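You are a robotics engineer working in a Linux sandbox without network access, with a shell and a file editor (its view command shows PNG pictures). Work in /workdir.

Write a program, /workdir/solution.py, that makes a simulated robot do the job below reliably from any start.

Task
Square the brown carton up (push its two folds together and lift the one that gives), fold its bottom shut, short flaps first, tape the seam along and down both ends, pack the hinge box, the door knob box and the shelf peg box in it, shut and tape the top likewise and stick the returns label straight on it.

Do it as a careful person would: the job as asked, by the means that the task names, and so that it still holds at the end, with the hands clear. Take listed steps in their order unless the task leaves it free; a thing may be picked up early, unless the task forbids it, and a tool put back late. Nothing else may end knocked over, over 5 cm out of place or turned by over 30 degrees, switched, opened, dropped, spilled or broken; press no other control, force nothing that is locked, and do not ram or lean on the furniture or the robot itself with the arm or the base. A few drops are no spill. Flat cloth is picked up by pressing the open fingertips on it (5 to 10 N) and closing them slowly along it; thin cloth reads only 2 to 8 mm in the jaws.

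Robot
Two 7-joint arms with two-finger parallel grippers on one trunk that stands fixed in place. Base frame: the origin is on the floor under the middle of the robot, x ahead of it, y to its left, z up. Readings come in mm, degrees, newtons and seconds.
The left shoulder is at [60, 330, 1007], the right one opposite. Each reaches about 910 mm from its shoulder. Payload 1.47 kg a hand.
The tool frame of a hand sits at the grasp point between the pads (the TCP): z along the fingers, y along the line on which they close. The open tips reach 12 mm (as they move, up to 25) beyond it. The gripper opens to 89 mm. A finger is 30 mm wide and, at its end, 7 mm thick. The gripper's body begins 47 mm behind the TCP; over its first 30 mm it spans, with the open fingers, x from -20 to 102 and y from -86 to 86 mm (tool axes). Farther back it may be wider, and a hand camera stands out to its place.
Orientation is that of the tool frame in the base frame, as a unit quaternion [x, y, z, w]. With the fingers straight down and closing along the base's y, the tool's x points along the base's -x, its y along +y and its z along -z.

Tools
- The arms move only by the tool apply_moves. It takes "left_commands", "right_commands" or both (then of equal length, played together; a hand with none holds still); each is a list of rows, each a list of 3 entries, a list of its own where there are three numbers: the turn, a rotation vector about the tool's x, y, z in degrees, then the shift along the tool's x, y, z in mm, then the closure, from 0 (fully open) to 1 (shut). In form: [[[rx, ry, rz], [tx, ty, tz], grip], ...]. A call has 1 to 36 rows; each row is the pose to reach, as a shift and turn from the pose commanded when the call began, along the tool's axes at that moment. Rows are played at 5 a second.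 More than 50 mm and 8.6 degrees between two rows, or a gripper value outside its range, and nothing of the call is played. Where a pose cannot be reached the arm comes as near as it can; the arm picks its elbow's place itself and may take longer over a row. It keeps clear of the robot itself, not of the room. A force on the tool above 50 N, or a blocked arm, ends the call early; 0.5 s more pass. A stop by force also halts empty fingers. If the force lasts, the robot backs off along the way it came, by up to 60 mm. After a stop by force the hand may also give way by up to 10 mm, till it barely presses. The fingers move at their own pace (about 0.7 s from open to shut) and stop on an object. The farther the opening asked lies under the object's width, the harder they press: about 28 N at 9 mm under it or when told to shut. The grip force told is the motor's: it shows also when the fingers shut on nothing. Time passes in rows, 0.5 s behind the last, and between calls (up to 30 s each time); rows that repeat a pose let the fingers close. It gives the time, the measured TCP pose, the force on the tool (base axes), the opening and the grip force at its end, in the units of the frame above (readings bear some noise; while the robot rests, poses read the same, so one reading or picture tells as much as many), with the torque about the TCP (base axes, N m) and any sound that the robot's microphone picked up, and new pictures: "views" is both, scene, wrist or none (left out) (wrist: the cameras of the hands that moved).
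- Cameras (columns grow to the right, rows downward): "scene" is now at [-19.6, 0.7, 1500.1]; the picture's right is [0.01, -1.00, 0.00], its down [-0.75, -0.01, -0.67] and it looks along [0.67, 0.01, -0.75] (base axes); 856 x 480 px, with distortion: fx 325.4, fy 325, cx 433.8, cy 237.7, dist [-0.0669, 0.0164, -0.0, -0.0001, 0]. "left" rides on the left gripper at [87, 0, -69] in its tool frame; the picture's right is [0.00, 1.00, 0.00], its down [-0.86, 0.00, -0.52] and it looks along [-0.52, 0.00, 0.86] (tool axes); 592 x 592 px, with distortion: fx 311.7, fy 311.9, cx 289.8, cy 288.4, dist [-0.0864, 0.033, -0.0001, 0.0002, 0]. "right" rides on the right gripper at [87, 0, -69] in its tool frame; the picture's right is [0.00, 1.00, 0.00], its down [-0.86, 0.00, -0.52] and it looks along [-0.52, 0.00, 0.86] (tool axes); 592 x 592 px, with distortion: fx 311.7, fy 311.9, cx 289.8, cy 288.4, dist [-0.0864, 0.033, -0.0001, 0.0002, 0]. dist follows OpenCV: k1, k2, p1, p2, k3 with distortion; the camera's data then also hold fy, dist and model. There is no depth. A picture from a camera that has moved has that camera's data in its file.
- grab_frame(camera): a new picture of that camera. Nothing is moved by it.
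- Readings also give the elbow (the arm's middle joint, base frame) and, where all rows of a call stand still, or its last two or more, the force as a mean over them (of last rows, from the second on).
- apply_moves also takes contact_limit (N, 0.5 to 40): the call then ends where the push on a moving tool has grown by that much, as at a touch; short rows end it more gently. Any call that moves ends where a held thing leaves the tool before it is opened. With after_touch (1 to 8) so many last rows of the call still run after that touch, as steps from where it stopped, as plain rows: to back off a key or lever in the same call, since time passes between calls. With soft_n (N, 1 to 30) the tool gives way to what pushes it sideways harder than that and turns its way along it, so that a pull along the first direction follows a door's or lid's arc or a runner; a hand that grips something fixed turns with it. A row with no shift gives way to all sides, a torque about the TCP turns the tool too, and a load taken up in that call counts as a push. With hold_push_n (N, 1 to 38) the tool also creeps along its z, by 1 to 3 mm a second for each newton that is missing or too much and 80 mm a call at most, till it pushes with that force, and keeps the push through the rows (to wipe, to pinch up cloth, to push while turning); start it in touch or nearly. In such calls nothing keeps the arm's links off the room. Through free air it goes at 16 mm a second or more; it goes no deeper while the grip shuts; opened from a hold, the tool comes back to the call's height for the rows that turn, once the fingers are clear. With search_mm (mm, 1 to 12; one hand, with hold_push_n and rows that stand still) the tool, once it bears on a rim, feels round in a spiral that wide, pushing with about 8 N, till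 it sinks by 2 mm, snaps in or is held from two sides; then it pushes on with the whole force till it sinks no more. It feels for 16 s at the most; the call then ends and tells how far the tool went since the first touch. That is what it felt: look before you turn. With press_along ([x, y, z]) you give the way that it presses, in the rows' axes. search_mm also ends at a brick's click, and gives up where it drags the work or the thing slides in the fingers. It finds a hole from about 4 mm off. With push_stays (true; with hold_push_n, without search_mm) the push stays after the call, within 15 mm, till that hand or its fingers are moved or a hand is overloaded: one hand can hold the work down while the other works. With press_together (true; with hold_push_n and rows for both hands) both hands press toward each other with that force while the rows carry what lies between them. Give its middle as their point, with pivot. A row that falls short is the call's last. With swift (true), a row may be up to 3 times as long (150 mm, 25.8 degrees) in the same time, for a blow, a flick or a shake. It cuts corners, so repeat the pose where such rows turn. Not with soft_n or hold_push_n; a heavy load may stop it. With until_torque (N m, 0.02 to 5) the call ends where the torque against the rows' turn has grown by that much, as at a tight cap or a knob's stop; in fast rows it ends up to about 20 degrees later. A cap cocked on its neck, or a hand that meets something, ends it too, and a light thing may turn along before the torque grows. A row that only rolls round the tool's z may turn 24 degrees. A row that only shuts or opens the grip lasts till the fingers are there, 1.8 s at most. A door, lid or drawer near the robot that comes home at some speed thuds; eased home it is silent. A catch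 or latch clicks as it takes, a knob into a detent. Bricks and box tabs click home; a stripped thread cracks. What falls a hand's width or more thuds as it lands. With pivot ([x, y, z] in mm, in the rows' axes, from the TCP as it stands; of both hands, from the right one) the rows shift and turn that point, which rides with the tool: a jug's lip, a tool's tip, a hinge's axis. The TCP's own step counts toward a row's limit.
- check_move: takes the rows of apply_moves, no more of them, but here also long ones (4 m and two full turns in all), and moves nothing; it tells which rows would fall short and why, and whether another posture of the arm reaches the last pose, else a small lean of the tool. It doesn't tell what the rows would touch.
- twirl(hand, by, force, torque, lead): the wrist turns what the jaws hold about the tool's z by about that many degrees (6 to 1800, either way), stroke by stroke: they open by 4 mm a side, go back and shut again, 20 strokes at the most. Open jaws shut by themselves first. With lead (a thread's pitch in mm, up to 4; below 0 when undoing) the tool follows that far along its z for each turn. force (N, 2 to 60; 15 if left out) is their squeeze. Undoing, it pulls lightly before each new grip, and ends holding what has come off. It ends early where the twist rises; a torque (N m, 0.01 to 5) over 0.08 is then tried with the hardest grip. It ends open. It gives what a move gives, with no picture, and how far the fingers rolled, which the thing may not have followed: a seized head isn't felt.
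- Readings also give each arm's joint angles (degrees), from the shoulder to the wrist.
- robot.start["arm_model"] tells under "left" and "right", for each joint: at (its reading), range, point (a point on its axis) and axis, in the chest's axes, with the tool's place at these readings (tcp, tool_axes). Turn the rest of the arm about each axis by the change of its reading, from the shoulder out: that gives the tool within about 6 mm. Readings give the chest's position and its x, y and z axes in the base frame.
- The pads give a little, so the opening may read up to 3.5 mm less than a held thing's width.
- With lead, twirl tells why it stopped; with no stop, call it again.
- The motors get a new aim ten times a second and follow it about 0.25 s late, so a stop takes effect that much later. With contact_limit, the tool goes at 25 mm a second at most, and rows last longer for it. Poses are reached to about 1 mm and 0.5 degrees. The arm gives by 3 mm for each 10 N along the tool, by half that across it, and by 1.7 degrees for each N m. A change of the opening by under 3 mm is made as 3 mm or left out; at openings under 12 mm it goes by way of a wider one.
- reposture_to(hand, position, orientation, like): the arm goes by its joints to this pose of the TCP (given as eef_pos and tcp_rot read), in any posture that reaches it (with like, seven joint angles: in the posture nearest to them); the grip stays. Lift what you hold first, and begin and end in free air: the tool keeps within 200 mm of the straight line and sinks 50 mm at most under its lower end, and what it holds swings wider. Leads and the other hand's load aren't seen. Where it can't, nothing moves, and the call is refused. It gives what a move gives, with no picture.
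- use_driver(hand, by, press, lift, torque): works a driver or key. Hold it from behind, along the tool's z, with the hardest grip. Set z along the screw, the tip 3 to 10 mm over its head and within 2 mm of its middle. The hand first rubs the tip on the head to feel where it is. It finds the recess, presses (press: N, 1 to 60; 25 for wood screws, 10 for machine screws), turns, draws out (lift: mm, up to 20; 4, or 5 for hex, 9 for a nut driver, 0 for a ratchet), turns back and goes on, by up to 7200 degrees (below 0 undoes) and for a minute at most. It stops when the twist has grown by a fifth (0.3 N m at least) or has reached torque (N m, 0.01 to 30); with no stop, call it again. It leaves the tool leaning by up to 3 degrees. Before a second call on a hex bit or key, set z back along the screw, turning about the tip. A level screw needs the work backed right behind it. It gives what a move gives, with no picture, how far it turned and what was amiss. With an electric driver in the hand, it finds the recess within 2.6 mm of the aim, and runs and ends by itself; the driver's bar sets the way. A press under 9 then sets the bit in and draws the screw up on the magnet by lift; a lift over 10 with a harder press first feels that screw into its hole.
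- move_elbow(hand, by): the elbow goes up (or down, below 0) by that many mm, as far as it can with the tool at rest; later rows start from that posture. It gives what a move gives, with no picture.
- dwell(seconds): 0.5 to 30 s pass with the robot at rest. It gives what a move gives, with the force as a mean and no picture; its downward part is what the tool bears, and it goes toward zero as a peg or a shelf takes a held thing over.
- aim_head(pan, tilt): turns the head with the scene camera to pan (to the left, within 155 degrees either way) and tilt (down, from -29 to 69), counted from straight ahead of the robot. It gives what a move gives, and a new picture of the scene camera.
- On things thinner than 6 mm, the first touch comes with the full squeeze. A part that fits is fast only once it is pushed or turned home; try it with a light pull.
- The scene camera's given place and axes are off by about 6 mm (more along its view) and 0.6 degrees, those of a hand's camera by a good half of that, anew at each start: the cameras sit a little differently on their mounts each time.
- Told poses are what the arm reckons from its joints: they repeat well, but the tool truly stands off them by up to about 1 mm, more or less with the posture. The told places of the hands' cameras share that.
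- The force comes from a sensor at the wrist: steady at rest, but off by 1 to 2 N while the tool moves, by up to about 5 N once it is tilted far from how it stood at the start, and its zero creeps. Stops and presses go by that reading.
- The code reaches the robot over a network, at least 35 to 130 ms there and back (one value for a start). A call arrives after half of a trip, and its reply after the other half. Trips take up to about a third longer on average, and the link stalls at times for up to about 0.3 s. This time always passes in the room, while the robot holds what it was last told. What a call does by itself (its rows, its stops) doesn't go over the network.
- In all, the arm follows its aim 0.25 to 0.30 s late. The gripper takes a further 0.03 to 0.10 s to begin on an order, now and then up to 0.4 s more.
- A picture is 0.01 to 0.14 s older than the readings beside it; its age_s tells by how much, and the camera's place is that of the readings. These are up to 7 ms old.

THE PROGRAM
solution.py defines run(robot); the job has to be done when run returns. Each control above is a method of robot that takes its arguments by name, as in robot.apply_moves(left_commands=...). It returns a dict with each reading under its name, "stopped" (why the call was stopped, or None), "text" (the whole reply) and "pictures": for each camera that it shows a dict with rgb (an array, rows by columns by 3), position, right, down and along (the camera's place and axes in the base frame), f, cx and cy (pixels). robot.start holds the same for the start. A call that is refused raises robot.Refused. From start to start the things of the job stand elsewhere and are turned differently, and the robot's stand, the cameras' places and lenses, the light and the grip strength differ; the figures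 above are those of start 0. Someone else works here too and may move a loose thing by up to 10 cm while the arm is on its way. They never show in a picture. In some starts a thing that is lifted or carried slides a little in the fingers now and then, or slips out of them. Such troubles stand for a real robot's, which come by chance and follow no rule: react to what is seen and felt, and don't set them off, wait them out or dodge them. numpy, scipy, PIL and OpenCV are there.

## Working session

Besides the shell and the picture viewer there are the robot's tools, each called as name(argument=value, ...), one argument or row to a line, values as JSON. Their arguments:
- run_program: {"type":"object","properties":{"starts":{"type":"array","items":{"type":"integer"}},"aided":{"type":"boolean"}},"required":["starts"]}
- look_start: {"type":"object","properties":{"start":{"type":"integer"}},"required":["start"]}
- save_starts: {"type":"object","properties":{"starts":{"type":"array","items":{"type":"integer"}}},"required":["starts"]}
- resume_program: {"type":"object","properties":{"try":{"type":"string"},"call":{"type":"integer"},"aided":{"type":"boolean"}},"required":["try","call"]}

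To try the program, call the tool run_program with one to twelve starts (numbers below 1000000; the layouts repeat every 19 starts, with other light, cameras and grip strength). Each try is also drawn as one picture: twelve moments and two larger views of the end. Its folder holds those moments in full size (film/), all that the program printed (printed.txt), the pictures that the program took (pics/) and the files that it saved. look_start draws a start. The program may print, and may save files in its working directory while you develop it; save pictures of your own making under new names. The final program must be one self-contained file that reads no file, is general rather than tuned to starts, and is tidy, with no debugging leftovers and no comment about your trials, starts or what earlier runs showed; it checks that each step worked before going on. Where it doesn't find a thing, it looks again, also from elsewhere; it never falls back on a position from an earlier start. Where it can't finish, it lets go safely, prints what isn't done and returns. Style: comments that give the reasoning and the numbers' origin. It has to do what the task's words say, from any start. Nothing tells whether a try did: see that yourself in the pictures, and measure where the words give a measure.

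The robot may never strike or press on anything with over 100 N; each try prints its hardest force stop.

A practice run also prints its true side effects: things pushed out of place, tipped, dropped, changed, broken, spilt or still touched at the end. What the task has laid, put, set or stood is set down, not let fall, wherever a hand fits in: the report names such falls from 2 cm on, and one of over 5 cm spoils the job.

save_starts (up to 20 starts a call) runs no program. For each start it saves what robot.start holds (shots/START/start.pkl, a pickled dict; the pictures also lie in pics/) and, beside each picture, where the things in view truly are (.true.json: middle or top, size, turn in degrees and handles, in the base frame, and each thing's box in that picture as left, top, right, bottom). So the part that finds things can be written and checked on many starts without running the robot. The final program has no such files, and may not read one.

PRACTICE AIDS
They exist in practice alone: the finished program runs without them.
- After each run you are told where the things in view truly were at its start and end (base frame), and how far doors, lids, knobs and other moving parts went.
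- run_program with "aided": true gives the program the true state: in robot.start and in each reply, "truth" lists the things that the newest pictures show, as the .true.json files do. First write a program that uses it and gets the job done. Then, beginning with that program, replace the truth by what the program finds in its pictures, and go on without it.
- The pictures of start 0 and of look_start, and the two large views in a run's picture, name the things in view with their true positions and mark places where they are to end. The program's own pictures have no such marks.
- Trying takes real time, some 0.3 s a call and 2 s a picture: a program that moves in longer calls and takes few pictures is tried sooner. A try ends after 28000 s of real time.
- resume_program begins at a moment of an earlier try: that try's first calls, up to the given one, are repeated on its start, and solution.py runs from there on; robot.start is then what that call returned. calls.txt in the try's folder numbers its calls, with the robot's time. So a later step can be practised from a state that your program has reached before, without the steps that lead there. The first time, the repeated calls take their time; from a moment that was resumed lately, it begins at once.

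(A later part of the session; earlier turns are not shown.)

```bash
cd /workdir; ls; ls dev; wc -l src/*; cat dev/mock.py; cat dev/M; cat dev/mk3.sh
```

```text
__pycache__
dev
pics
runs
shots
solution.py
src
start0
v
L
M
e1.py
e10.py
e11.py
e12.py
e13.py
e14.py
e15.py
e16.py
e17.py
e18.py
e19.py
e2.py
e20.py
e21.py
e22.py
e23.py
e24.py
e25.py
e26.py
e27.py
e28.py
e29.py
e3.py
e30.py
e31.py
e32.py
e33.py
e34.py
e35.py
e4.py
e5.py
e6.py
e7.py
e8.py
e9.py
ed.py
flip0.py
gripview.py
gun0.py
kin.py
km.py
lay.py
lay0.pkl
lay1.pkl
lay10.pkl
lay11.pkl
lay12.pkl
lay13.pkl
lay14.pkl
lay15.pkl
lay16.pkl
lay17.pkl
lay18.pkl
lay2.pkl
lay3.pkl
lay4.pkl
lay5.pkl
lay6.pkl
lay7.pkl
lay8.pkl
lay9.pkl
lib0.py
mk.sh
mk2.sh
mk3.sh
mock.py
mont.py
o2.py
off.py
ov.py
ov2.py
rect.py
s1.py
t1.py
t2.py
x_sq.py
x_tp.py
  102 src/01_core.py
   85 src/02_arm.py
  203 src/03_body.py
  338 src/04_vision.py
   97 src/05_plan.py
  130 src/06_hands.py
  736 src/07_job.py
 1691 total
exec(open('/workdir/dev/o2.py').read())
class Fake:
    class Refused(Exception): pass
    def __init__(s, start):
        s.start=dict(start); s.arm={h:Arm(start,h) for h in HANDS}; s.q={h:np.array([start[h+'_joint angles']],float) for h in HANDS}
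        s.cmd={h:(np.array(start[h+'_eef_pos']),Rotation.from_quat(start[h+'_tcp_rot']).as_matrix()) for h in HANDS}; s.w={h:88.8 for h in HANDS}; s.n=0; s.rows=0; s.reset(); s.trace=[]; s.plan={h:'' for h in HANDS}
    def reset(s): s.worst={h:(0,'') for h in HANDS}; s.hops={h:0 for h in HANDS}
    def rep(s):
        r={'text':'','stopped':None}; s.n+=1
        for h in HANDS:
            p,R,_,_=s.arm[h].forward(s.q[h]); r[h+'_eef_pos']=p[0]; r[h+'_tcp_rot']=Rotation.from_matrix(R[0]).as_quat(); r[h+'_ft_force']=np.zeros(3); r[h+'_width']=s.w[h]; r[h+'_joint angles']=s.q[h][0]
        return r
    def apply_moves(s,**kw):
        for h in HANDS:
            if h+'_commands' not in kw: continue
            p0,R0=s.cmd[h]; a=s.arm[h]
            for rv,t,g in kw[h+'_commands']:
                assert -1e-9<=g<=1,g
                pose=(p0+R0@t,R0@Rotation.from_rotvec(rv,degrees=True).as_matrix()); s.rows+=1
                assert norm(pose[0]-s.cmd[h][0])<50 and angle_between(pose[1],s.cmd[h][1])<8.6,(norm(pose[0]-s.cmd[h][0]),angle_between(pose[1],s.cmd[h][1]))
                q,miss,JJ,pts=a.approach(s.q[h],pose,4); s.q[h]=q; s.cmd[h]=pose; s.w[h]=88.8*(1-g)
                room=np.minimum(q-a.low,a.high-q).min(); ag=np.sqrt(abs(np.linalg.eigvalsh(JJ)[0,0])); el=pts[0,3]-a.shoulder
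                c={'miss':max(0,miss[0]-1)*2,'lim':max(0,15-room)/5,'sing':max(0,.16-ag)*20,'low':max(0,60-el[2])/40,'in':max(0,-max(90,el[0])-a.side*el[1])/30}
                if sum(c.values())>s.worst[h][0]:
                    f=sys._getframe()
                    while f.f_back and (not isinstance(f.f_locals.get('self'),Job) or f.f_code.co_name in ('rise','come_down','pinch','unpinch')): f=f.f_back
                    s.worst[h]=(sum(c.values()),f"{max(c,key=c.get)}@{f.f_code.co_name}+{f.f_lineno-f.f_code.co_firstlineno} p={pose[0].round().astype(int)} q={q[0].round().astype(int)} {s.plan[h]}")
        return s.rep()
    def reposture_to(s,hand,position,like,orientation):
        s.q[hand]=np.array([like]); s.cmd[hand]=(np.array(position),Rotation.from_quat(orientation).as_matrix()); s.hops[hand]+=1; return s.rep()
def require(c,t): pass
Job.look=lambda s,*c:[]
Job.see_carton=lambda s,*r,views=None:(views is not None or s.carton_views(), s.carton)[1]
Job.find_again=lambda s,t,v,k=():t
Job.holds=lambda *a:True
_dr=Job.drag
Job.drag=lambda s,h,t,g,*a:(t.colours[0]!='card' and print('  drag',t.colours[0],t.state.round(),g.state.round()),_dr(s,h,t,g,*a))
Body.press=lambda *a:None
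class Dummy:
    def shows(s,*a): return np.ones(1)*.5
    def camera(s): return np.zeros(3),0
    def warmth(s,p): return np.zeros(len(p))
Job.look=lambda s,*c:[Dummy()]
_cp=Body.change_posture
def _cp2(b,hand,way):
    q0=b.joints(hand)[0]; n=b.robot.n; _cp(b,hand,way)
    b.robot.plan[hand]=f"plan {b.burden(hand,b.joints(hand),b.aim[hand],way)[0]:.1f} hops {b.robot.n-n}"
Body.change_posture=_cp2
def mock(L,limit=1.0):
    st=pickle.load(open(f'/workdir/shots/{L}/start.pkl','rb')); r=Fake(st); j=Job(r)
    S,j.bench,_=pickle.load(open(f'/workdir/dev/lay{L}.pkl','rb'))
    j.gun=tape_gun().moved(*S['gun']); j.label=label_sheet(FEEDER_TOP).moved(*S['label'][:2],wrap(S['label'][2],180)); f=S['flat']
    j.carton=flat_carton().moved(*f[:2],wrap(f[2]+90,180)-90); j.boxes={n:small_box(n).moved(*S[n]) for n in BOXES}; j.choose_sites()
    j.body.travel({h:[(*camera_pose(vec(570,150 if h==LEFT else -420,1190),vec(577,142 if h==LEFT else -428,1090),heading(-50)),0)] for h in HANDS}); j.stand_back(vec(620,-150,720),*HANDS)
    if '-s' in sys.argv: print(L,'flat',j.carton.state.round().astype(int),*[x.state.round().astype(int) for x in j.sites.values()]); return
    for t,step in j.steps()[1:]:
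        r.reset()
        try: step()
        except Trouble as e: h=LEFT if 'left' in str(e) else RIGHT; print(L,t[:28],'TROUBLE',h[0],r.worst[h][1]); break
        for h in HANDS:
            if r.worst[h][0]>limit: print(L,t[:28],h[0],f'{r.worst[h][0]:.1f}',r.worst[h][1])
    if '-v' in sys.argv: print(L,'calls',r.n,'rows',r.rows)
if __name__=='__main__':
    for L in sys.argv[2:]:
        if L[0]!='-': mock(int(L),float(sys.argv[1]))
#!/bin/bash
cd /workdir; export OMP_NUM_THREADS=1
python3 dev/mock.py $1 0 1 2 3 4 5 6 7 8 9 > /tmp/m1.txt 2>&1 & python3 dev/mock.py $1 10 11 12 13 14 15 16 17 18 > /tmp/m2.txt 2>&1; wait; cat /tmp/m1.txt /tmp/m2.txt | sed 's/  */ /g;s/\[ /[/g' | cut -c1-170
#!/bin/bash
# mk3.sh [run callno] [LAST=n] [extra.py] : whole program with overlay, optionally resuming
cd /workdir; python3 - "$@" <<'P'
import sys,glob,pickle,base64,re
s=''.join(open(f).read() for f in sorted(glob.glob('src/0*.py')))+open('dev/ov.py').read()+open('dev/ov2.py').read()
a=sys.argv[1:]; rest=[x for x in a if '=' in x or x.endswith('.py')]; a=[x for x in a if x not in rest]
if a:
    d=sorted(glob.glob(f'runs/{a[0]}*'))[0]; n=int(d.split('start')[1].split('_')[0])
    s+='from numpy import array\nMODEL='+repr(pickle.load(open(f'shots/{n%19}/start.pkl','rb'))['arm_model'])+'\n'
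    s+='RESUME='+repr(base64.b64encode(open(f'{d}/state_{a[1]}.pkl','rb').read()))+'\n'; print(d)
for x in rest: s+=(open('dev/'+x).read() if x.endswith('.py') else x+'\n')
open('solution.py','w').write(s); compile(s,'s','exec')
P
```

```bash
cd /workdir; cat src/01* src/02* src/03*
```

```text
"""Make up a flat carton, pack three small boxes in it, tape it shut and label it.

Lengths are in mm, angles in degrees, forces in N, places in the base frame.
A pose is (position, orientation matrix); a waypoint may add the grip's closure.
"""
import re

import cv2
import numpy as np
from scipy.spatial.transform import Rotation

LEFT, RIGHT = HANDS = ('left', 'right')
SIDE = {LEFT: 1, RIGHT: -1}
X, Y, UP = np.eye(3)


class Trouble(Exception):
    """A step did not work; the text says what was seen or felt."""


def require(condition, otherwise):
    if not condition:
        raise Trouble(otherwise)


# ---------------------------------------------------------------- geometry

def vec(*values):
    return np.array(values, float)


def norm(v):
    return np.linalg.norm(v, axis=-1)


def unit(v):
    return v / norm(v)[..., None]


def sin(degrees):
    return np.sin(np.radians(degrees))


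def cos(degrees):
    return np.cos(np.radians(degrees))


def heading(yaw):
    return vec(cos(yaw), sin(yaw), 0)


def yaw_of(v):
    return np.degrees(np.arctan2(v[1], v[0]))


def wrap(degrees, period=360):
    return (degrees + period / 2) % period - period / 2


def at_height(p, z):
    return vec(p[0], p[1], z)


def turn(axis, degrees):
    return Rotation.from_rotvec(unit(axis) * np.radians(degrees)).as_matrix()


def rotvec(R):
    return Rotation.from_matrix(R).as_rotvec()


def angle_between(Ra, Rb):
    return np.degrees(norm(rotvec(Ra.T @ Rb)))


def frame(fingers, camera_side):
    """Tool orientation: fingers along one direction, the camera towards another."""
    z = unit(fingers)
    x = unit(camera_side - z * (camera_side @ z))
    return np.column_stack([x, np.cross(z, x), z])


def steps_between(a, b, step, swing):
    return max(1, int(np.ceil(max(norm(b[0] - a[0]) / step, angle_between(a[1], b[1]) / swing))))


def between(a, b, count):
    """The poses that lead from a to b in so many even steps."""
    r = rotvec(a[1].T @ b[1])
    return [(a[0] + (b[0] - a[0]) * t, a[1] @ Rotation.from_rotvec(r * t).as_matrix())
            for t in np.arange(1, count + 1) / count]


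def shifted(pose, by):
    return (pose[0] + by, *pose[1:])



def swung(pose, centre, axis, degrees):
    """A pose turned about an axis through a point."""
    R = turn(axis, degrees)
    return (centre + R @ (pose[0] - centre), R @ pose[1], *pose[2:])

# ---------------------------------------------------------------- the arms

class Arm:
    """Foresees an arm's joints along a path, for many postures at once.

    The robot follows rows with the least joint motion, so a damped least-squares
    step per row tells beforehand whether a path would wind a joint into its limit
    or pass a singular posture, where the wrist may swing the wrong way round.
    """
    LEVER = 300     # mm that weigh as much as one radian; about a link's length
    STRETCH = 638   # shoulder to wrist, 10 short of the straight arm

    def __init__(self, start, hand):
        model = start['arm_model'][hand]
        chest, axes = np.array(start['chest position']), np.array(start['chest axes'])
        self.side = SIDE[hand]
        self.zero = np.array(model['at'])
        self.low, self.high = np.array(model['range']).T
        self.points = chest + np.array(model['point']) @ axes
        self.axes = unit(np.array(model['axis']) @ axes)
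        self.tcp = chest + np.array(model['tcp']) @ axes
        self.tool = Rotation.from_matrix((np.array(model['tool_axes']) @ axes).T).as_matrix()
        self.shoulder = self.points[0]
        self.wrist = self.tool.T @ (self.points[5] - self.tcp)

    def within_reach(self, waypoint):
        """Leans a waypoint about the fingertips, as far as the arm's length asks; mostly not at all."""
        tip = waypoint[0] + 25 * waypoint[1][:, 2]
        for _ in range(4):
            place, R = waypoint[:2]
            span = R.T @ (self.shoulder - place)
            excess = np.hypot(norm(span[:2]) - norm(self.wrist[:2]), span[2] - self.wrist[2]) - self.STRETCH
            if excess > 0.3:        # a degree brings the wrist about 4.3 nearer
                waypoint = swung(waypoint, tip, np.cross(R[:, 2], tip - self.shoulder), min(excess / 4.3, 12))
        return waypoint

    def forward(self, q):
        """Tool places, tool axes, Jacobians and joint places for the postures q."""
        R, t = np.tile(np.eye(3), (len(q), 1, 1)), np.zeros((len(q), 3))
        points, axes = [], []
        for point, axis, angle in zip(self.points, self.axes, np.radians(q - self.zero).T):
            points.append(R @ point + t)
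            axes.append(R @ axis)
            R = R @ Rotation.from_rotvec(angle[:, None] * axis).as_matrix()
            t = points[-1] - R @ point
        points, axes, p = np.stack(points, 1), np.stack(axes, 1), R @ self.tcp + t
        J = np.concatenate([np.cross(axes, p[:, None] - points) / self.LEVER, axes], 2)
        return p, R @ self.tool, J.transpose(0, 2, 1), points

    def approach(self, q, pose, rounds, damping=1e-4):
        for _ in range(rounds):
            p, R, J, points = self.forward(q)
            error = np.hstack([(pose[0] - p) / self.LEVER, rotvec(pose[1] @ R.transpose(0, 2, 1))])
            JJ = J @ J.transpose(0, 2, 1)
            dq = J.transpose(0, 2, 1) @ np.linalg.solve(JJ + damping * np.eye(6), error[..., None])
            dq = np.degrees(dq[..., 0])
            dq /= np.maximum(1, np.abs(dq).max(1, keepdims=True) / 20)
            q = np.clip(q + dq, self.low, self.high)
        return q, norm(error) * self.LEVER, JJ, points

    def follow(self, q, start, way):
        """The postures at the way's end, and the worst strain met on it (0 is easy)."""
        worst, way = np.zeros(len(q)), [self.within_reach(pose) for pose in way]
        for a, b in zip([start, *way], way):
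            for pose in between(a, b, steps_between(a, b, 40, 8)):
                q, miss, JJ, points = self.approach(q, pose, 3)
                room = np.minimum(q - self.low, self.high - q).min(1)
                agility = np.sqrt(np.abs(np.linalg.eigvalsh(JJ)[:, 0]))
                elbow = points[:, 3] - self.shoulder
                strain = (np.maximum(0, miss - 1) * 2 + np.maximum(0, 15 - room) / 5
                          + np.maximum(0, 0.16 - agility) * 20
                          # the elbow belongs up and out, off the bench and the head
                          + np.maximum(0, 60 - elbow[:, 2]) / 40
                          + np.maximum(0, -self.side * elbow[:, 1] - np.maximum(90, elbow[:, 0])) / 30)
                worst = np.maximum(worst, strain)
        return q, worst

    def postures(self, pose):
        """A spread of the postures that reach a pose, the upper arm not thrown backward."""
        spread = np.random.default_rng(0).uniform(-1, 1, (240, 7))
        seeds = vec(0, 30, 0, 90, 0, 20, 0) + spread * vec(70, 30, 70, 40, 110, 70, 170)
        q, miss, _, _ = self.approach(seeds, pose, 30, 2e-3)
        return q[miss < 1]



# ---------------------------------------------------------------- moving

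FULL_OPENING = 88.8
# Each hand changes its posture at a porch on its own side, 160 above the standing
# carton's flaps; from there it hides nothing on the bench from the head's camera.
PORCH = {LEFT: vec(450, 150, 1130), RIGHT: vec(450, -420, 1130)}
GUN_NOSE = vec(150, 0, 150)     # in the tool's frame; only the gun is ever carried to a porch


def closure(opening):
    return 1 - opening / FULL_OPENING


def fingertips(place, R, opening=0):
    """The waypoint that puts the tips' middle at a place; they reach farther as they shut."""
    beyond = np.interp(opening, (0, 44, 67, FULL_OPENING), (25.6, 24.8, 20.5, 13))
    return place - beyond * R[:, 2], R, closure(opening)


def camera_pose(place, target, top):
    """The tool pose that has the hand's camera look from a place at a target."""
    R = frame(target - place, top) @ turn(Y, 31.3)      # the camera's tilt on the hand
    return place - R @ vec(87, 0, -69), R


class Body:
    """The two hands, moved by waypoints in the base frame."""

    def __init__(self, robot):
        self.robot, self.reading = robot, robot.start
        self.arms = {hand: Arm(robot.start, hand) for hand in HANDS}
        self.aim = {hand: (*self.pose(hand), max(0, closure(self.width(hand)))) for hand in HANDS}
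        self.load = {}      # hand -> the width of what it carries

    def pose(self, hand):
        return (np.array(self.reading[f'{hand}_eef_pos']),
                Rotation.from_quat(self.reading[f'{hand}_tcp_rot']).as_matrix())

    def tip(self, hand):
        """The middle of the shut fingers' tips."""
        place, R = self.pose(hand)
        return place + 25.6 * R[:, 2]

    def outward(self, hand, place):
        """The level direction from a shoulder to a place."""
        return unit(at_height(place - self.arms[hand].shoulder, 0))

    def roll(self, hand, pose):
        """How far the camera's side is turned from outward; the wrist's range ends near 180."""
        return wrap(yaw_of(pose[1][:, 0]) - yaw_of(self.outward(hand, pose[0])))

    def force(self, hand):
        return np.array(self.reading[f'{hand}_ft_force'])

    def width(self, hand):
        return self.reading[f'{hand}_width']

    def joints(self, hand):
        return np.array([self.reading[f'{hand}_joint angles']])

    def settle(self, *hands):
        """Counts further moves from where the hands are, which also takes out their sag."""
        for hand in hands:
            self.aim[hand] = (*self.pose(hand), self.aim[hand][2])

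    def note(self, reading):
        """Takes in a reply. Jaws that have closed on by some mm have lost their load."""
        self.reading = reading
        for hand, width in self.load.items():
            if self.width(hand) < width - 3:
                del self.load[hand]
                raise Trouble(f'the {hand} hand lost what it carried')

    def commands(self, hand, rows):
        p0, R0, _ = self.aim[hand]
        return [[np.degrees(rotvec(R0.T @ R)).tolist(), (R0.T @ (p - p0)).tolist(), float(grip)]
                for p, R, grip in rows]

    def play(self, rows, **options):
        """Plays equally many rows for each hand; tells whether they ended at a touch."""
        while any(rows.values()):
            commands = {f'{hand}_commands': self.commands(hand, rows[hand][:36]) for hand in rows}
            self.note(self.robot.apply_moves(**commands, **options))
            self.aim.update({hand: rows[hand][:36][-1] for hand in rows})
            stop, played = self.reading['stopped'], 36
            if stop:
                self.settle(*HANDS)
                if 'as much as was asked' in stop:
                    return True
                # a flap that the fingers leave counts as a lost thing too, but does no harm
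                require('left the tool' in stop, stop)
                played = int(re.search(r'row (\d+)', stop)[1])
                self.move({hand: [rows[hand][played - 1]] for hand in rows})
            for hand in rows:
                (p, R), (aimed_p, aimed_R, _) = self.pose(hand), self.aim[hand]
                # an arm gives by about 1.3 mm for each newton; more than that is a shortfall
                if (norm(p - aimed_p) > 12 + 1.3 * norm(self.force(hand))
                        or angle_between(R, aimed_R) > 10):
                    self.settle(hand)
                    raise Trouble(f'the {hand} hand fell short of its aim')
            rows = {hand: rows[hand][played:] for hand in rows}
        return False

    def move(self, ways, step=45, swing=8, **options):
        """Takes the hands together through their waypoints, by so much a row at most."""
        rows, now = {hand: [] for hand in ways}, dict(self.aim)
        for goals in zip(*[map(self.arms[hand].within_reach, way) for hand, way in ways.items()]):
            count = max(steps_between(now[hand], goal, step, swing) for hand, goal in zip(ways, goals))
            for hand, goal in zip(ways, goals):
                grip = goal[2] if len(goal) > 2 else now[hand][2]
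                rows[hand] += [(*pose, grip) for pose in between(now[hand], goal, count)]
                now[hand] = rows[hand][-1]
        return self.play(rows, **options)

    def go(self, hand, *way, **options):
        return self.move({hand: way}, **options)

    def shift(self, by, **options):
        return self.move({hand: [shifted(self.aim[hand], by[hand])] for hand in by}, **options)

    def grip(self, opening, *hands):
        self.play({hand: [(*self.aim[hand][:2], closure(opening))] for hand in hands})

    def press(self, hand, newtons, unloaded, way=-UP):
        """Moves a hand on till it pushes that hard, counted from its reading in free air."""
        for _ in range(16):
            lack = newtons + (self.force(hand) - unloaded) @ way
            if abs(lack) < 1.5:
                return
            self.shift({hand: np.clip(lack / 1.8, -5, 5) * way})    # about 1.8 N for each mm
        raise Trouble(f'the {hand} hand finds nothing to press on')

    def porch(self, hand, pose):
        """The porch's pose for a work pose: the tool turns with the arm, so the wrist need not."""
        swing = yaw_of(self.outward(hand, PORCH[hand])) - yaw_of(self.outward(hand, pose[0]))
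        R = turn(UP, swing) @ pose[1]
        # a level hand keeps its wrist off the chest, and the gun hangs clear of the carton
        return PORCH[hand] + 100 * max(0, R[0, 2]) * X + 70 * (hand in self.load) * UP, R

    def retreat(self, hand):
        """The porch, with the tool rolled if that makes the way there easier."""
        place, R = self.porch(hand, self.aim[hand])
        return min([(place, turn(UP, roll) @ R) for roll in (0, -20, 20, -40, 40)], key=lambda pose: round(
            self.arms[hand].follow(self.joints(hand), self.aim[hand], [pose])[1][0]))

    def travel(self, ways):
        """Brings the hands by their porches to their ways' starts, in postures fit for the rest."""
        self.move({hand: [self.retreat(hand)] for hand in ways})
        for hand, way in ways.items():
            self.change_posture(hand, way)
        self.move({hand: [self.porch(hand, way[0]), way[0]] for hand, way in ways.items()})
        self.settle(*ways)

    def burden(self, hand, q, start, way):
        """How hard a way is in the postures q, from the porch and back; plain postures are preferred."""
        arm, risen = self.arms[hand], at_height(way[-1][0], max(way[-1][0][2], 980))
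        end, strain = arm.follow(q, start, [self.porch(hand, way[0]), *way, (risen, way[-1][1])])
        back = arm.follow(end, (risen, way[-1][1]), [self.porch(hand, way[-1])])[1]
        return strain + np.minimum(back, 6) / 4 + q[:, :6] ** 2 @ (3, 1, 1, 0, 1, 0) / 200 ** 2

    def easiest(self, hand, ways):
        """Of several ways to do a thing, the one with the least strain and turning."""
        def cost(way):
            porch = self.porch(hand, way[0])
            turning = sum(angle_between(a[1], b[1]) for a, b in zip(way, way[1:]))
            return self.burden(hand, self.arms[hand].postures(porch), porch, way).min() + turning / 180

        return min(ways, key=cost)

    def change_posture(self, hand, way):
        """Goes to the way's porch by the joints, if the way is easier in another posture."""
        arm, now, pose = self.arms[hand], self.joints(hand), self.porch(hand, way[0])
        as_it_is = self.burden(hand, now, self.aim[hand], way)[0]
        if as_it_is < 0.7:
            return
        goals = arm.postures(pose)
        cost = self.burden(hand, goals, pose, way) + np.abs(goals - now).sum(1) / 1000
        for share in np.linspace(0, 1, 13):
            p, R, _, _ = arm.forward(now + share * (goals - now))
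            for point in (p, p + R @ (GUN_NOSE if hand in self.load else vec(0, 0, 25))):
                # on the way it stays over the carton, before the chest and off the other arm
                cost += 10 * ((point[:, 2] < 1010) | (point[:, 0] < 230)
                              | (arm.side * (point[:, 1] + 130) < 40))
        if len(goals) and cost.min() < as_it_is - 0.15:
            self.hop(hand, now[0], goals[cost.argmin()])

    def hop(self, hand, start, goal):
        """Leads the arm along a straight line in its joints; the robot refuses wide swings."""
        if np.abs(goal - start).max() <= 60:
            p, R, _, _ = self.arms[hand].forward(goal[None])
            try:
                self.note(self.robot.reposture_to(
                    hand=hand, position=p[0].tolist(), like=goal.tolist(),
                    orientation=Rotation.from_matrix(R[0]).as_quat().tolist()))
            except self.robot.Refused:
                require(np.abs(goal - start).max() > 10, f'the {hand} arm found no way to its posture')
            else:
                self.settle(hand)
                return require(not self.reading['stopped'], self.reading['stopped'])
        self.hop(hand, start, (start + goal) / 2)
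        self.hop(hand, (start + goal) / 2, goal)
```

```bash
cd /workdir; cat src/04* src/05*
```

```text
# ---------------------------------------------------------------- seeing

BENCH = 720     # height of the bench top


def ramp(value, none, full):
    return np.clip((value - none) / (full - none), 0, 1)


class View:
    """One picture, its camera's geometry, and maps of the colours that matter."""

    def __init__(self, picture, mount):
        self.picture = picture
        self.mount = mount      # the camera's slip on its mount: 3 shifts, 3 turns
        rows, columns = picture['rgb'].shape[:2]
        # in a hand's square picture the gripper's own body fills the lowest sixth
        self.size = vec(columns, rows * (0.84 if rows == columns else 1))
        self.maps = self.colour_maps()

    def camera(self, mount=None):
        mount = self.mount if mount is None else mount
        axes = np.column_stack([self.picture[name] for name in ('right', 'down', 'along')])
        slip = Rotation.from_rotvec(mount[3:], degrees=True).as_matrix()
        return self.picture['position'] + axes @ mount[:3], axes @ slip

    def pixels(self, points, mount=None):
        place, axes = self.camera(mount)
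        local = (points - place) @ axes
        flat = np.clip(local[..., :2] / np.maximum(local[..., 2:], 1), -3, 3)
        pic, r2 = self.picture, (flat ** 2).sum(-1, keepdims=True)
        k1, k2, _, _, k3 = pic['dist']      # the tangential terms stay far under a pixel
        flat = flat * (1 + r2 * (k1 + r2 * (k2 + r2 * k3)))
        return flat * (pic['f'], pic['fy']) + (pic['cx'], pic['cy'])

    def inside(self, pixels):
        return ((pixels > 3) & (pixels < self.size - 4)).all(-1)

    @staticmethod
    def sample(image, pixels):
        pixels = np.clip(pixels, -9, 9999).astype(np.float32)
        return cv2.remap(image, pixels[..., 0], pixels[..., 1], cv2.INTER_LINEAR)

    def colour_maps(self):
        """0 to 1 per pixel for each colour, with the grey bench as the white balance."""
        rgb = cv2.GaussianBlur(self.picture['rgb'].astype(np.float32), (0, 0), 0.6) + 6
        pixels = self.pixels(plan_points(BENCH, 8))
        seen = self.sample(rgb, pixels)[self.inside(pixels)]
        if len(seen) < 200:
            seen = rgb[::8, ::8].reshape(-1, 3)
        tint = np.ptp(seen, axis=1) / seen.max(1)
        dull = seen[(tint < 0.3) & (seen.mean(1) > 60) & (seen.mean(1) < 200)]
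        grey = np.median(dull, axis=0) if len(dull) else vec(128, 128, 128)
        hue, sat, value = cv2.split(cv2.cvtColor(rgb / grey.astype(np.float32), cv2.COLOR_RGB2HSV))

        def near(middle, half):
            return ramp(np.abs(wrap(hue - middle)), half + 6, half)

        return {'card': near(36, 13) * ramp(sat, 0.08, 0.45) * ramp(value, 0.25, 0.4),
                'red': near(4, 13) * ramp(sat, 0.15, 0.5),
                'green': near(122, 35) * ramp(sat, 0.1, 0.33),
                'blue': near(217, 15) * ramp(sat, 0.22, 0.48),
                'white': ramp(value, 1.05, 1.5) * ramp(sat, 0.35, 0.2),
                'grey': ramp(sat, 0.25, 0.15) * ramp(value, 0.3, 0.5),
                'dark': ramp(value, 0.6, 0.3)}

    def shows(self, colour, points):
        """How much of a colour the picture has at these points in the room."""
        pixels = self.pixels(np.atleast_2d(points)[None] if np.ndim(points) < 3 else points)
        return self.sample(self.maps[colour], pixels) * self.inside(pixels)

    def warmth(self, points):
        """The logarithm of red over blue at these points, which neither shade nor exposure changes."""
        pixels = self.pixels(np.array([points]))
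        rgb = self.sample(self.picture['rgb'].astype(np.float32), pixels)[0] + 6
        return np.where(self.inside(pixels)[0], np.log(rgb[:, 0] / rgb[:, 2]), np.nan)

    def scale(self, place):
        """Pixels for each mm at a place."""
        return self.picture['f'] / norm(place - self.camera()[0])


PLAN_CORNER, PLAN_SIZE, CELL = vec(330, -860), vec(640, 1360), 4    # what the arms can reach


def plan_points(z, cell=CELL):
    y, x = np.meshgrid(np.arange(0, PLAN_SIZE[1], cell), np.arange(0, PLAN_SIZE[0], cell))
    return np.stack([x + PLAN_CORNER[0], y + PLAN_CORNER[1], np.full_like(x, z)], -1)


def raster(parts, corner=PLAN_CORNER, size=PLAN_SIZE):
    """1 in the plan's cells that lie under one of the convex parts."""
    image = np.zeros((size // CELL).astype(int), np.uint8)
    for part in parts:
        cells = np.round((part[:, :2] - corner) / CELL).astype(np.int32)
        cv2.fillConvexPoly(image, cv2.convexHull(cells[:, ::-1].copy()), 1)
    return image


def overhead(views, colour, z):
    """A colour's map on the level z, as the mean of the views whose fingers hide it not."""
    points, total, count = plan_points(z), 0, 0
    for view in views:
        clear = view.inside(view.pixels(points)) - view.shows('dark', points)
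        total, count = total + clear * view.shows(colour, points), count + clear
    return total / np.maximum(count, 0.5)


def block(x, y, z):
    """The corners of a block that spans the three ranges."""
    return vec(*[(a, b, c) for a in x for b in y for c in z])


class Thing:
    """A thing as convex parts. Its state is x, y, yaw and what else shapes it."""

    def __init__(self, parts, colours, state, doubt):
        self.parts = parts                  # the rest of the state -> corners of each part
        self.colours = colours
        self.state = np.array(state, float)
        self.doubt = np.array(doubt, float)     # how far each number may be off
        self.match = 0.0                    # share of its outline that the pictures showed

    place = property(lambda self: vec(*self.state[:2], 0))
    yaw = property(lambda self: self.state[2])
    along = property(lambda self: heading(self.state[2]))
    across = property(lambda self: heading(self.state[2] + 90))

    def at(self, along, across, z):
        return self.place + along * self.along + across * self.across + z * UP

    def put(self, parts):
        """Parts given in its own frame, where they are in the room."""
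        return [self.place + part @ (self.along, self.across, UP) for part in parts]

    def corners(self):
        return self.put(self.parts(*self.state[3:]))

    def moved(self, x, y, yaw, *shape):
        state = (x, y, yaw, *shape, *self.state[3 + len(shape):])
        return Thing(self.parts, self.colours, state, self.doubt)

    def outline(self, view):
        """Points round its silhouette, as weights on its corners, with their outward normals."""
        place, axes = view.camera()
        parts = self.corners()
        local = (np.vstack(parts) - place) @ axes
        flat = local[:, :2] / np.maximum(local[:, 2:], 1) * view.picture['f']
        edges, first = [], 0
        for index, part in enumerate(parts):
            ring = first + cv2.convexHull(flat[first:first + len(part)].astype(np.float32),
                                          returnPoints=False)[:, 0]
            sides = flat[np.roll(ring, -1)] - flat[ring]
            normals = sides[:, ::-1] * (1, -1) / (norm(sides)[:, None] + 1e-9)
            edges.append((index, ring, sides, normals))
            first += len(part)
        weights, outward, one = [], [], np.eye(len(flat))
        for index, ring, sides, normals in edges:
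            for a, b, side, normal in zip(ring, np.roll(ring, -1), sides, normals):
                count = int(min(norm(side) / 4 + 0.5, 30))
                t = (np.arange(count)[:, None] + 0.5) / max(count, 1)
                mix = one[a] * (1 - t) + one[b] * t
                for other, others_ring, _, others_normals in edges:
                    if other != index:
                        beyond = (mix @ flat + 3 * normal)[:, None] - flat[others_ring]
                        mix = mix[((beyond * others_normals).sum(-1) > 0).any(1)]
                weights.append(mix)
                outward.append(np.tile(normal, (len(mix), 1)))
        return np.vstack(weights), np.vstack(outward)

    def edges_in(self, view, reach):
        """Where the picture has the thing's colour end, within reach (mm) of its outline."""
        weights, normals = self.outline(view)
        points = weights @ np.vstack(self.corners())
        pixels = view.pixels(points)
        shown = view.inside(pixels)
        weights, normals, pixels = weights[shown], normals[shown], pixels[shown]
        if not len(pixels):
            return weights, normals, pixels, np.zeros(0)
        span = max(2.5, reach * view.scale(points.mean(0)))
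        offsets = np.arange(-span - 2, span + 2.1, 0.5)
        rays = pixels[:, None] + offsets[:, None] * normals[:, None]
        profile = np.minimum(1, sum(view.sample(view.maps[c], rays) for c in self.colours))
        fall = profile[:, :-6] - profile[:, 6:]     # over three pixels, a blurred edge's width
        best = (fall * (1 - 0.3 * (offsets[3:-3] / span) ** 2)).argmax(1)
        rows, window = np.arange(len(best)), best[:, None] + np.arange(6)
        slope = np.maximum(profile[:, :-1] - profile[:, 1:], 0)[rows[:, None], window] ** 2 + 1e-9
        offset = (slope * (offsets[window] + 0.25)).sum(1) / slope.sum(1)
        return weights, normals, pixels + offset[:, None] * normals, ramp(fall[rows, best], 0.15, 0.5)


def fit(things, views, reach=16, mounts=()):
    """Moves the things' outlines onto the pictures' edges, ignoring what hides them.

    The given camera mounts, pairs of (slip, doubt), are fitted along with them.
    """
    unknowns = [(thing.state, thing.doubt) for thing in things] + list(mounts)
    before = np.concatenate([values for values, _ in unknowns])
    doubt = np.concatenate([doubt for _, doubt in unknowns])
    cuts = np.cumsum([len(values) for values, _ in unknowns])[:-1]

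    def put(numbers):
        for (values, _), new in zip(unknowns, np.split(numbers, cuts)):
            values[:] = new

    def gaps(numbers):
        put(numbers)
        corners = {thing: np.vstack(thing.corners()) for thing in things}
        return np.concatenate([((view.pixels(weights @ corners[thing]) - seen) * normals).sum(1)
                               for thing, view, weights, normals, seen, _ in found])

    now = before.copy()
    for span in np.geomspace(reach, 3, 6):
        found = [(thing, view, *thing.edges_in(view, span)) for thing in things for view in views]
        sharp = np.concatenate([entry[-1] for entry in found])
        gap = gaps(now)
        J = np.column_stack([gaps(now + step) - gap for step in np.diag(doubt / 100)]) * 100
        change = np.zeros(len(now))
        for tolerance in np.geomspace(span / 2, max(span / 8, 0.6), 4):
            # neighbouring samples share their errors, so each counts for a third
            trust = sharp / (1 + ((gap + J @ change) / tolerance) ** 2) ** 2 / 3
            change = np.linalg.solve(J.T @ (J * trust[:, None]) + np.eye(len(now)),
                                     (before - now) / doubt - J.T @ (trust * gap))
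        now += change * doubt
        put(now)
    gap = np.split(np.abs(gaps(now)), np.cumsum([len(entry[-1]) for entry in found]))
    for thing in things:        # an edge agrees within 1.5 pixels or 1.2 mm
        agrees = np.concatenate([entry[-1] * (off < max(1.5, 1.2 * entry[1].scale(thing.at(0, 0, BENCH))))
                                 for entry, off in zip(found, gap) if entry[0] is thing])
        thing.match = agrees.sum() / max(20, len(agrees))


def best_fit(guesses, views, reach=16):
    for guess in guesses:
        fit([guess], views, reach)
    return max(guesses, key=lambda guess: guess.match)


def search(thing, views, bench, taken):
    """Finds a low thing anywhere: where its colour best fills its shape and ends round it."""
    level = np.vstack(thing.corners())[:, 2].max()
    seen = overhead(views, thing.colours[0], level) * (raster([bench]) > raster(taken))
    yaws, scores, guesses = range(-180, 180, 10), [], []
    for yaw in yaws:
        shape = raster(thing.moved(0, 0, yaw).corners(), vec(-248, -248), vec(500, 500))
        ring = cv2.dilate(shape, np.ones((9, 9))) - shape
        scores.append(cv2.filter2D(seen, -1, shape / shape.sum() - ring / ring.sum(),
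                                   borderType=cv2.BORDER_CONSTANT))
    scores, points = np.array(scores), plan_points(0)
    for _ in range(5):      # look-alikes, such as the white leaflet, lose on their outlines
        index, *cell = np.unravel_index(scores.argmax(), scores.shape)
        guesses.append(thing.moved(*points[tuple(cell)][:2], yaws[index]))
        scores[:, norm(points - guesses[-1].place) < 70] = -1
    return best_fit(guesses, views)


def bench_top(views):
    """Points that span the largest grey patch, kept off its rim, where the red floor shows."""
    grey = cv2.erode((overhead(views, 'grey', BENCH) > 0.6).astype(np.uint8), np.ones((7, 7)))
    count, patches, stats, _ = cv2.connectedComponentsWithStats(grey)
    require(count > 1, 'the bench is not in view')
    return plan_points(BENCH)[patches == 1 + stats[1:, cv2.CC_STAT_AREA].argmax()]


# ---------------------------------------------------------------- the things
# Their sizes are measured on the things themselves.

LONG, SHORT, FLAP = 220, 150, 75        # the carton's walls from fold to fold, and its flaps
FLAT_HALF, TUBE_HALF = 187, 126.5       # flat: middle to fold, middle to the flaps' edges
# The long flaps' hinges while it stands on its top flaps, and once it is turned over;
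# the short flaps' hinges lie 3 lower, and the shut flaps' face 2 higher.
BOTTOM_RIM, TOP_RIM = BENCH + 177, BENCH + 103
BOXES = {'hinge box': ('blue', 100, 52, 36), 'door knob box': ('green', 70, 45, 38),
         'shelf peg box': ('red', 65, 42, 30)}
LABEL_LENGTH, LABEL_WIDTH, FEEDER_TOP = 114, 76, BENCH + 75
FEEDER = [block((-57, 57), (-38, 38), (FEEDER_TOP,)), block((-34, 84), (-55, 55), (BENCH + 30,))]
HANDLE_HEIGHT = BENCH + 29
ROLLER = vec(235, -34, 0)               # in the gun's frame, from the handle's middle


def disc(x, y, z, radius):
    return vec(*[vec(x, y, z) + radius * heading(a) for a in range(0, 360, 15)])


GUN = [block((-58, 72), (-11, 11), (BENCH,)), disc(130, 27, BENCH, 56),
       block((60, 250), (-50, 0), (BENCH,))]


def flat_carton():
    """Its yaw runs from the fold beside the upper short wall to the other fold."""
    parts = [block((-FLAT_HALF, FLAT_HALF), (-50, 50), (1, 10)),
             block((-33, 183), (-TUBE_HALF, TUBE_HALF), (9, 13)),
             block((-183, 33), (-TUBE_HALF, TUBE_HALF), (0, 4)),
             block((-183, -39), (-124, 124), (4, 10)), block((39, 183), (-124, 124), (2, 8))]
    return Thing(lambda: [part + BENCH * UP for part in parts], ['card'], (0, 0, 0), (20, 20, 8))


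def lying_tube(place, yaw, skew):
    """Its place is the middle of the long wall that it lies on."""
    def parts(skew):
        wall = vec(cos(skew), 0, sin(skew))
        return [block((-LONG / 2 - 2, LONG / 2 + 2), (-TUBE_HALF, TUBE_HALF), (-2, SHORT + 3))
                @ (X, Y, wall) + (BENCH + 4) * UP]
    return Thing(parts, ['card'], (*place[:2], yaw, skew), (20, 20, 8, 15))


def standing_carton(rim, place, yaw, skew=90, flaps=(0, 0, 0, 0)):
    """Its yaw runs along the seam, away from the robot. The upper flaps are the near and far
    short ones, then the left and right long ones; at 0 they stand up, at 90 they are shut."""
    def parts(skew, *flaps):
        short, end, card = heading(skew), heading(skew - 90), 4 / max(sin(skew), 0.3)
        walls = block(vec(-1, 1) * (LONG / 2 + card), vec(-1, 1) * (SHORT / 2 + card), (BENCH, rim))
        hinges = [(side * 112 * X + (rim - 3) * UP, side * end, 72 * short) for side in (-1, 1)]
        hinges += [(side * 77 * short + rim * UP, side * Y, 108 * X) for side in (1, -1)]
        return [walls @ (X, short, UP)] + [
            hinge + block((-1, 1), (0, FLAP), (-2, 2))
            @ (half, UP * cos(fold) - out * sin(fold), out * cos(fold) + UP * sin(fold))
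            for (hinge, out, half), fold in zip(hinges, flaps)]
    return Thing(parts, ['card'], (*place[:2], yaw, skew, *flaps), (20, 20, 8, 6, 12, 12, 12, 12))


def small_box(name, floor=BENCH):
    colour, length, width, height = BOXES[name]
    body = block((-length / 2, length / 2), (-width / 2, width / 2), (floor, floor + height))
    return Thing(lambda: [body], [colour, 'white'], (0, 0, 0), (15, 15, 20))


def label_sheet(z):
    sheet = block((-LABEL_LENGTH / 2, LABEL_LENGTH / 2), (-LABEL_WIDTH / 2, LABEL_WIDTH / 2), (z,))
    return Thing(lambda: [sheet], ['white'], (0, 0, 0), (15, 15, 10))


def tape_gun():
    """Its red parts: the handle, whose middle is its place, and the roll's hub."""
    handle = block((-57.5, 72), (-10, 10), (HANDLE_HEIGHT - 15, HANDLE_HEIGHT + 15))
    hub = disc(130, 27, HANDLE_HEIGHT + 25.5, 36.5)
    return Thing(lambda: [handle, hub], ['red'], (0, 0, 0), (15, 15, 8))


# ---------------------------------------------------------------- where to work

def patch(along, across):
    return block(along, across, (0,))


def room_round(parts):
    """For each cell of the plan, its distance from the parts; below 0 inside them."""
    filled = raster(parts)
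    outside, inside = (cv2.distanceTransform(image, cv2.DIST_L2, 5) for image in (1 - filled, filled))
    return CELL * (np.minimum(outside, 999) - inside)


def least(room, parts, places=np.zeros((1, 3))):
    """The least value of a plan under the parts, for each of the places that they are moved to."""
    corner = np.vstack(parts).min(0)[:2]
    cells = np.argwhere(raster(parts, corner, vec(900, 900))[::2, ::2]) * 2
    cells = cells + ((places[:, None, :2] + corner - PLAN_CORNER) / CELL).round().astype(int)
    cells = np.clip(cells, 0, np.array(room.shape) - 1)
    return room[cells[..., 0], cells[..., 1]].min(1)


class Site(Thing):
    """The room that a step takes on the bench, about the thing that it works on."""
    MARGIN = 25

    def __init__(self, room, stand, reach, aside=-np.inf):
        super().__init__(lambda: room, [], (0, 0, 0), ())
        self.stand = stand      # what has to lie on the bench
        self.reach = reach      # a hand, where it has to get, and how far from its shoulder that may be
        self.aside = aside      # how far its axis has to pass to the left of the right shoulder

    def choose(self, wish, yaws, obstacles, bench, arms):
        """Takes the pose nearest to the wish (x, y, yaw) that leaves it room and is in reach."""
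        room, off_bench = room_round(obstacles), room_round([bench])
        offsets = np.arange(-240, 241, 12)
        places = vec(*[(wish[0] + x, wish[1] + y, 0) for x in offsets for y in offsets])
        choices = []
        for yaw in yaws:
            self.state[:] = 0, 0, yaw
            lack = (np.maximum(0, self.MARGIN - least(room, self.corners(), places))
                    + np.maximum(0, -least(-off_bench, self.put([self.stand]), places)))
            lack += np.maximum(0, self.aside - (places - arms[RIGHT].shoulder) @ self.across)
            for hand, along, across, limit in self.reach:
                span = places + self.at(along, across, 0) - at_height(arms[hand].shoulder, 0)
                lack += np.maximum(0, norm(span) - limit)
            cost = 20 * lack + norm(places[:, :2] - wish[:2]) + 2 * abs(wrap(yaw - wish[2]))
            choices.append((cost.min(), *places[cost.argmin(), :2], yaw))
        self.state[:] = min(choices)[1:]
        return self


def squaring_site():
    """The flat carton, a hand at each fold, and the left hand coming for its near flap."""
    return Site([patch((-FLAT_HALF, FLAT_HALF), (-TUBE_HALF, TUBE_HALF)),
                 patch((-245, -FLAT_HALF), (-100, 25)), patch((FLAT_HALF, 250), (-20, 20)),
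                 patch((-230, 0), (-280, -120))],
                patch((-200, 200), (-40, 40)), [(LEFT, -200, 0, 725), (RIGHT, 200, 0, 715), (LEFT, 0, -121, 820)])


def shearing_site():
    """The standing carton, its far wall held while the near one swings from side to side."""
    far = patch((-115, 115), (79, 79))
    swings = [np.vstack([far, far - (SHORT + 8) * heading(skew)]) for skew in (35, 65, 90, 115, 145)]
    return Site(swings, patch((-110, 110), (-55, 79)), [(LEFT, -80, 77, 750), (RIGHT, 200, 0, 650)])


def taping_site():
    """The standing carton, and the gun's nose beyond both ends of its seam. The right wrist runs
    170 beside the seam and cannot come within 210 of its shoulder; the carton may turn a little."""
    return Site([patch((-120, 120), (-90, 90)), patch((-260, 170), (-35, 35))],
                patch((-65, 65), (-45, 45)), [(LEFT, -60, 30, 720), (RIGHT, 112, 0, 690)], 432)


def packing_site():
    """The carton as it turns over, the left hand beside it, and that hand's reach into it."""
    return Site([patch((-150, 150), (-80, 80)), patch((-30, 30), (80, 170))],
                patch((-85, 85), (-70, 70)), [(LEFT, 33, 6, 725)])


def hand_room(grasp, parts):
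    """The least distance of the fingers, the knuckles and the body from what stands as high as they."""
    place, R, grip = grasp
    half = (1 - grip) * FULL_OPENING / 2
    hand = Thing(None, [], (*place[:2], yaw_of(R[:, 0])), ())
    return min(least(room_round([part for part in parts if part[:, 2].max() > place[2] + height]),
                     hand.put([patch(along, (-across, across))]))[0]
               for along, across, height in (((-16, 16), half + 14, -22), ((-18, 18), 50 + 0.8 * half, 20),
                                             ((-25, 105), 45, 50)))


def parking_site():
    """A small box, and the open fingers on either side of it."""
    return Site([patch((-50, 50), (-30, 30)), patch((-15, 15), (-65, 65))],
                patch((-60, 60), (-40, 40)), [(LEFT, 0, 0, 690)])
```

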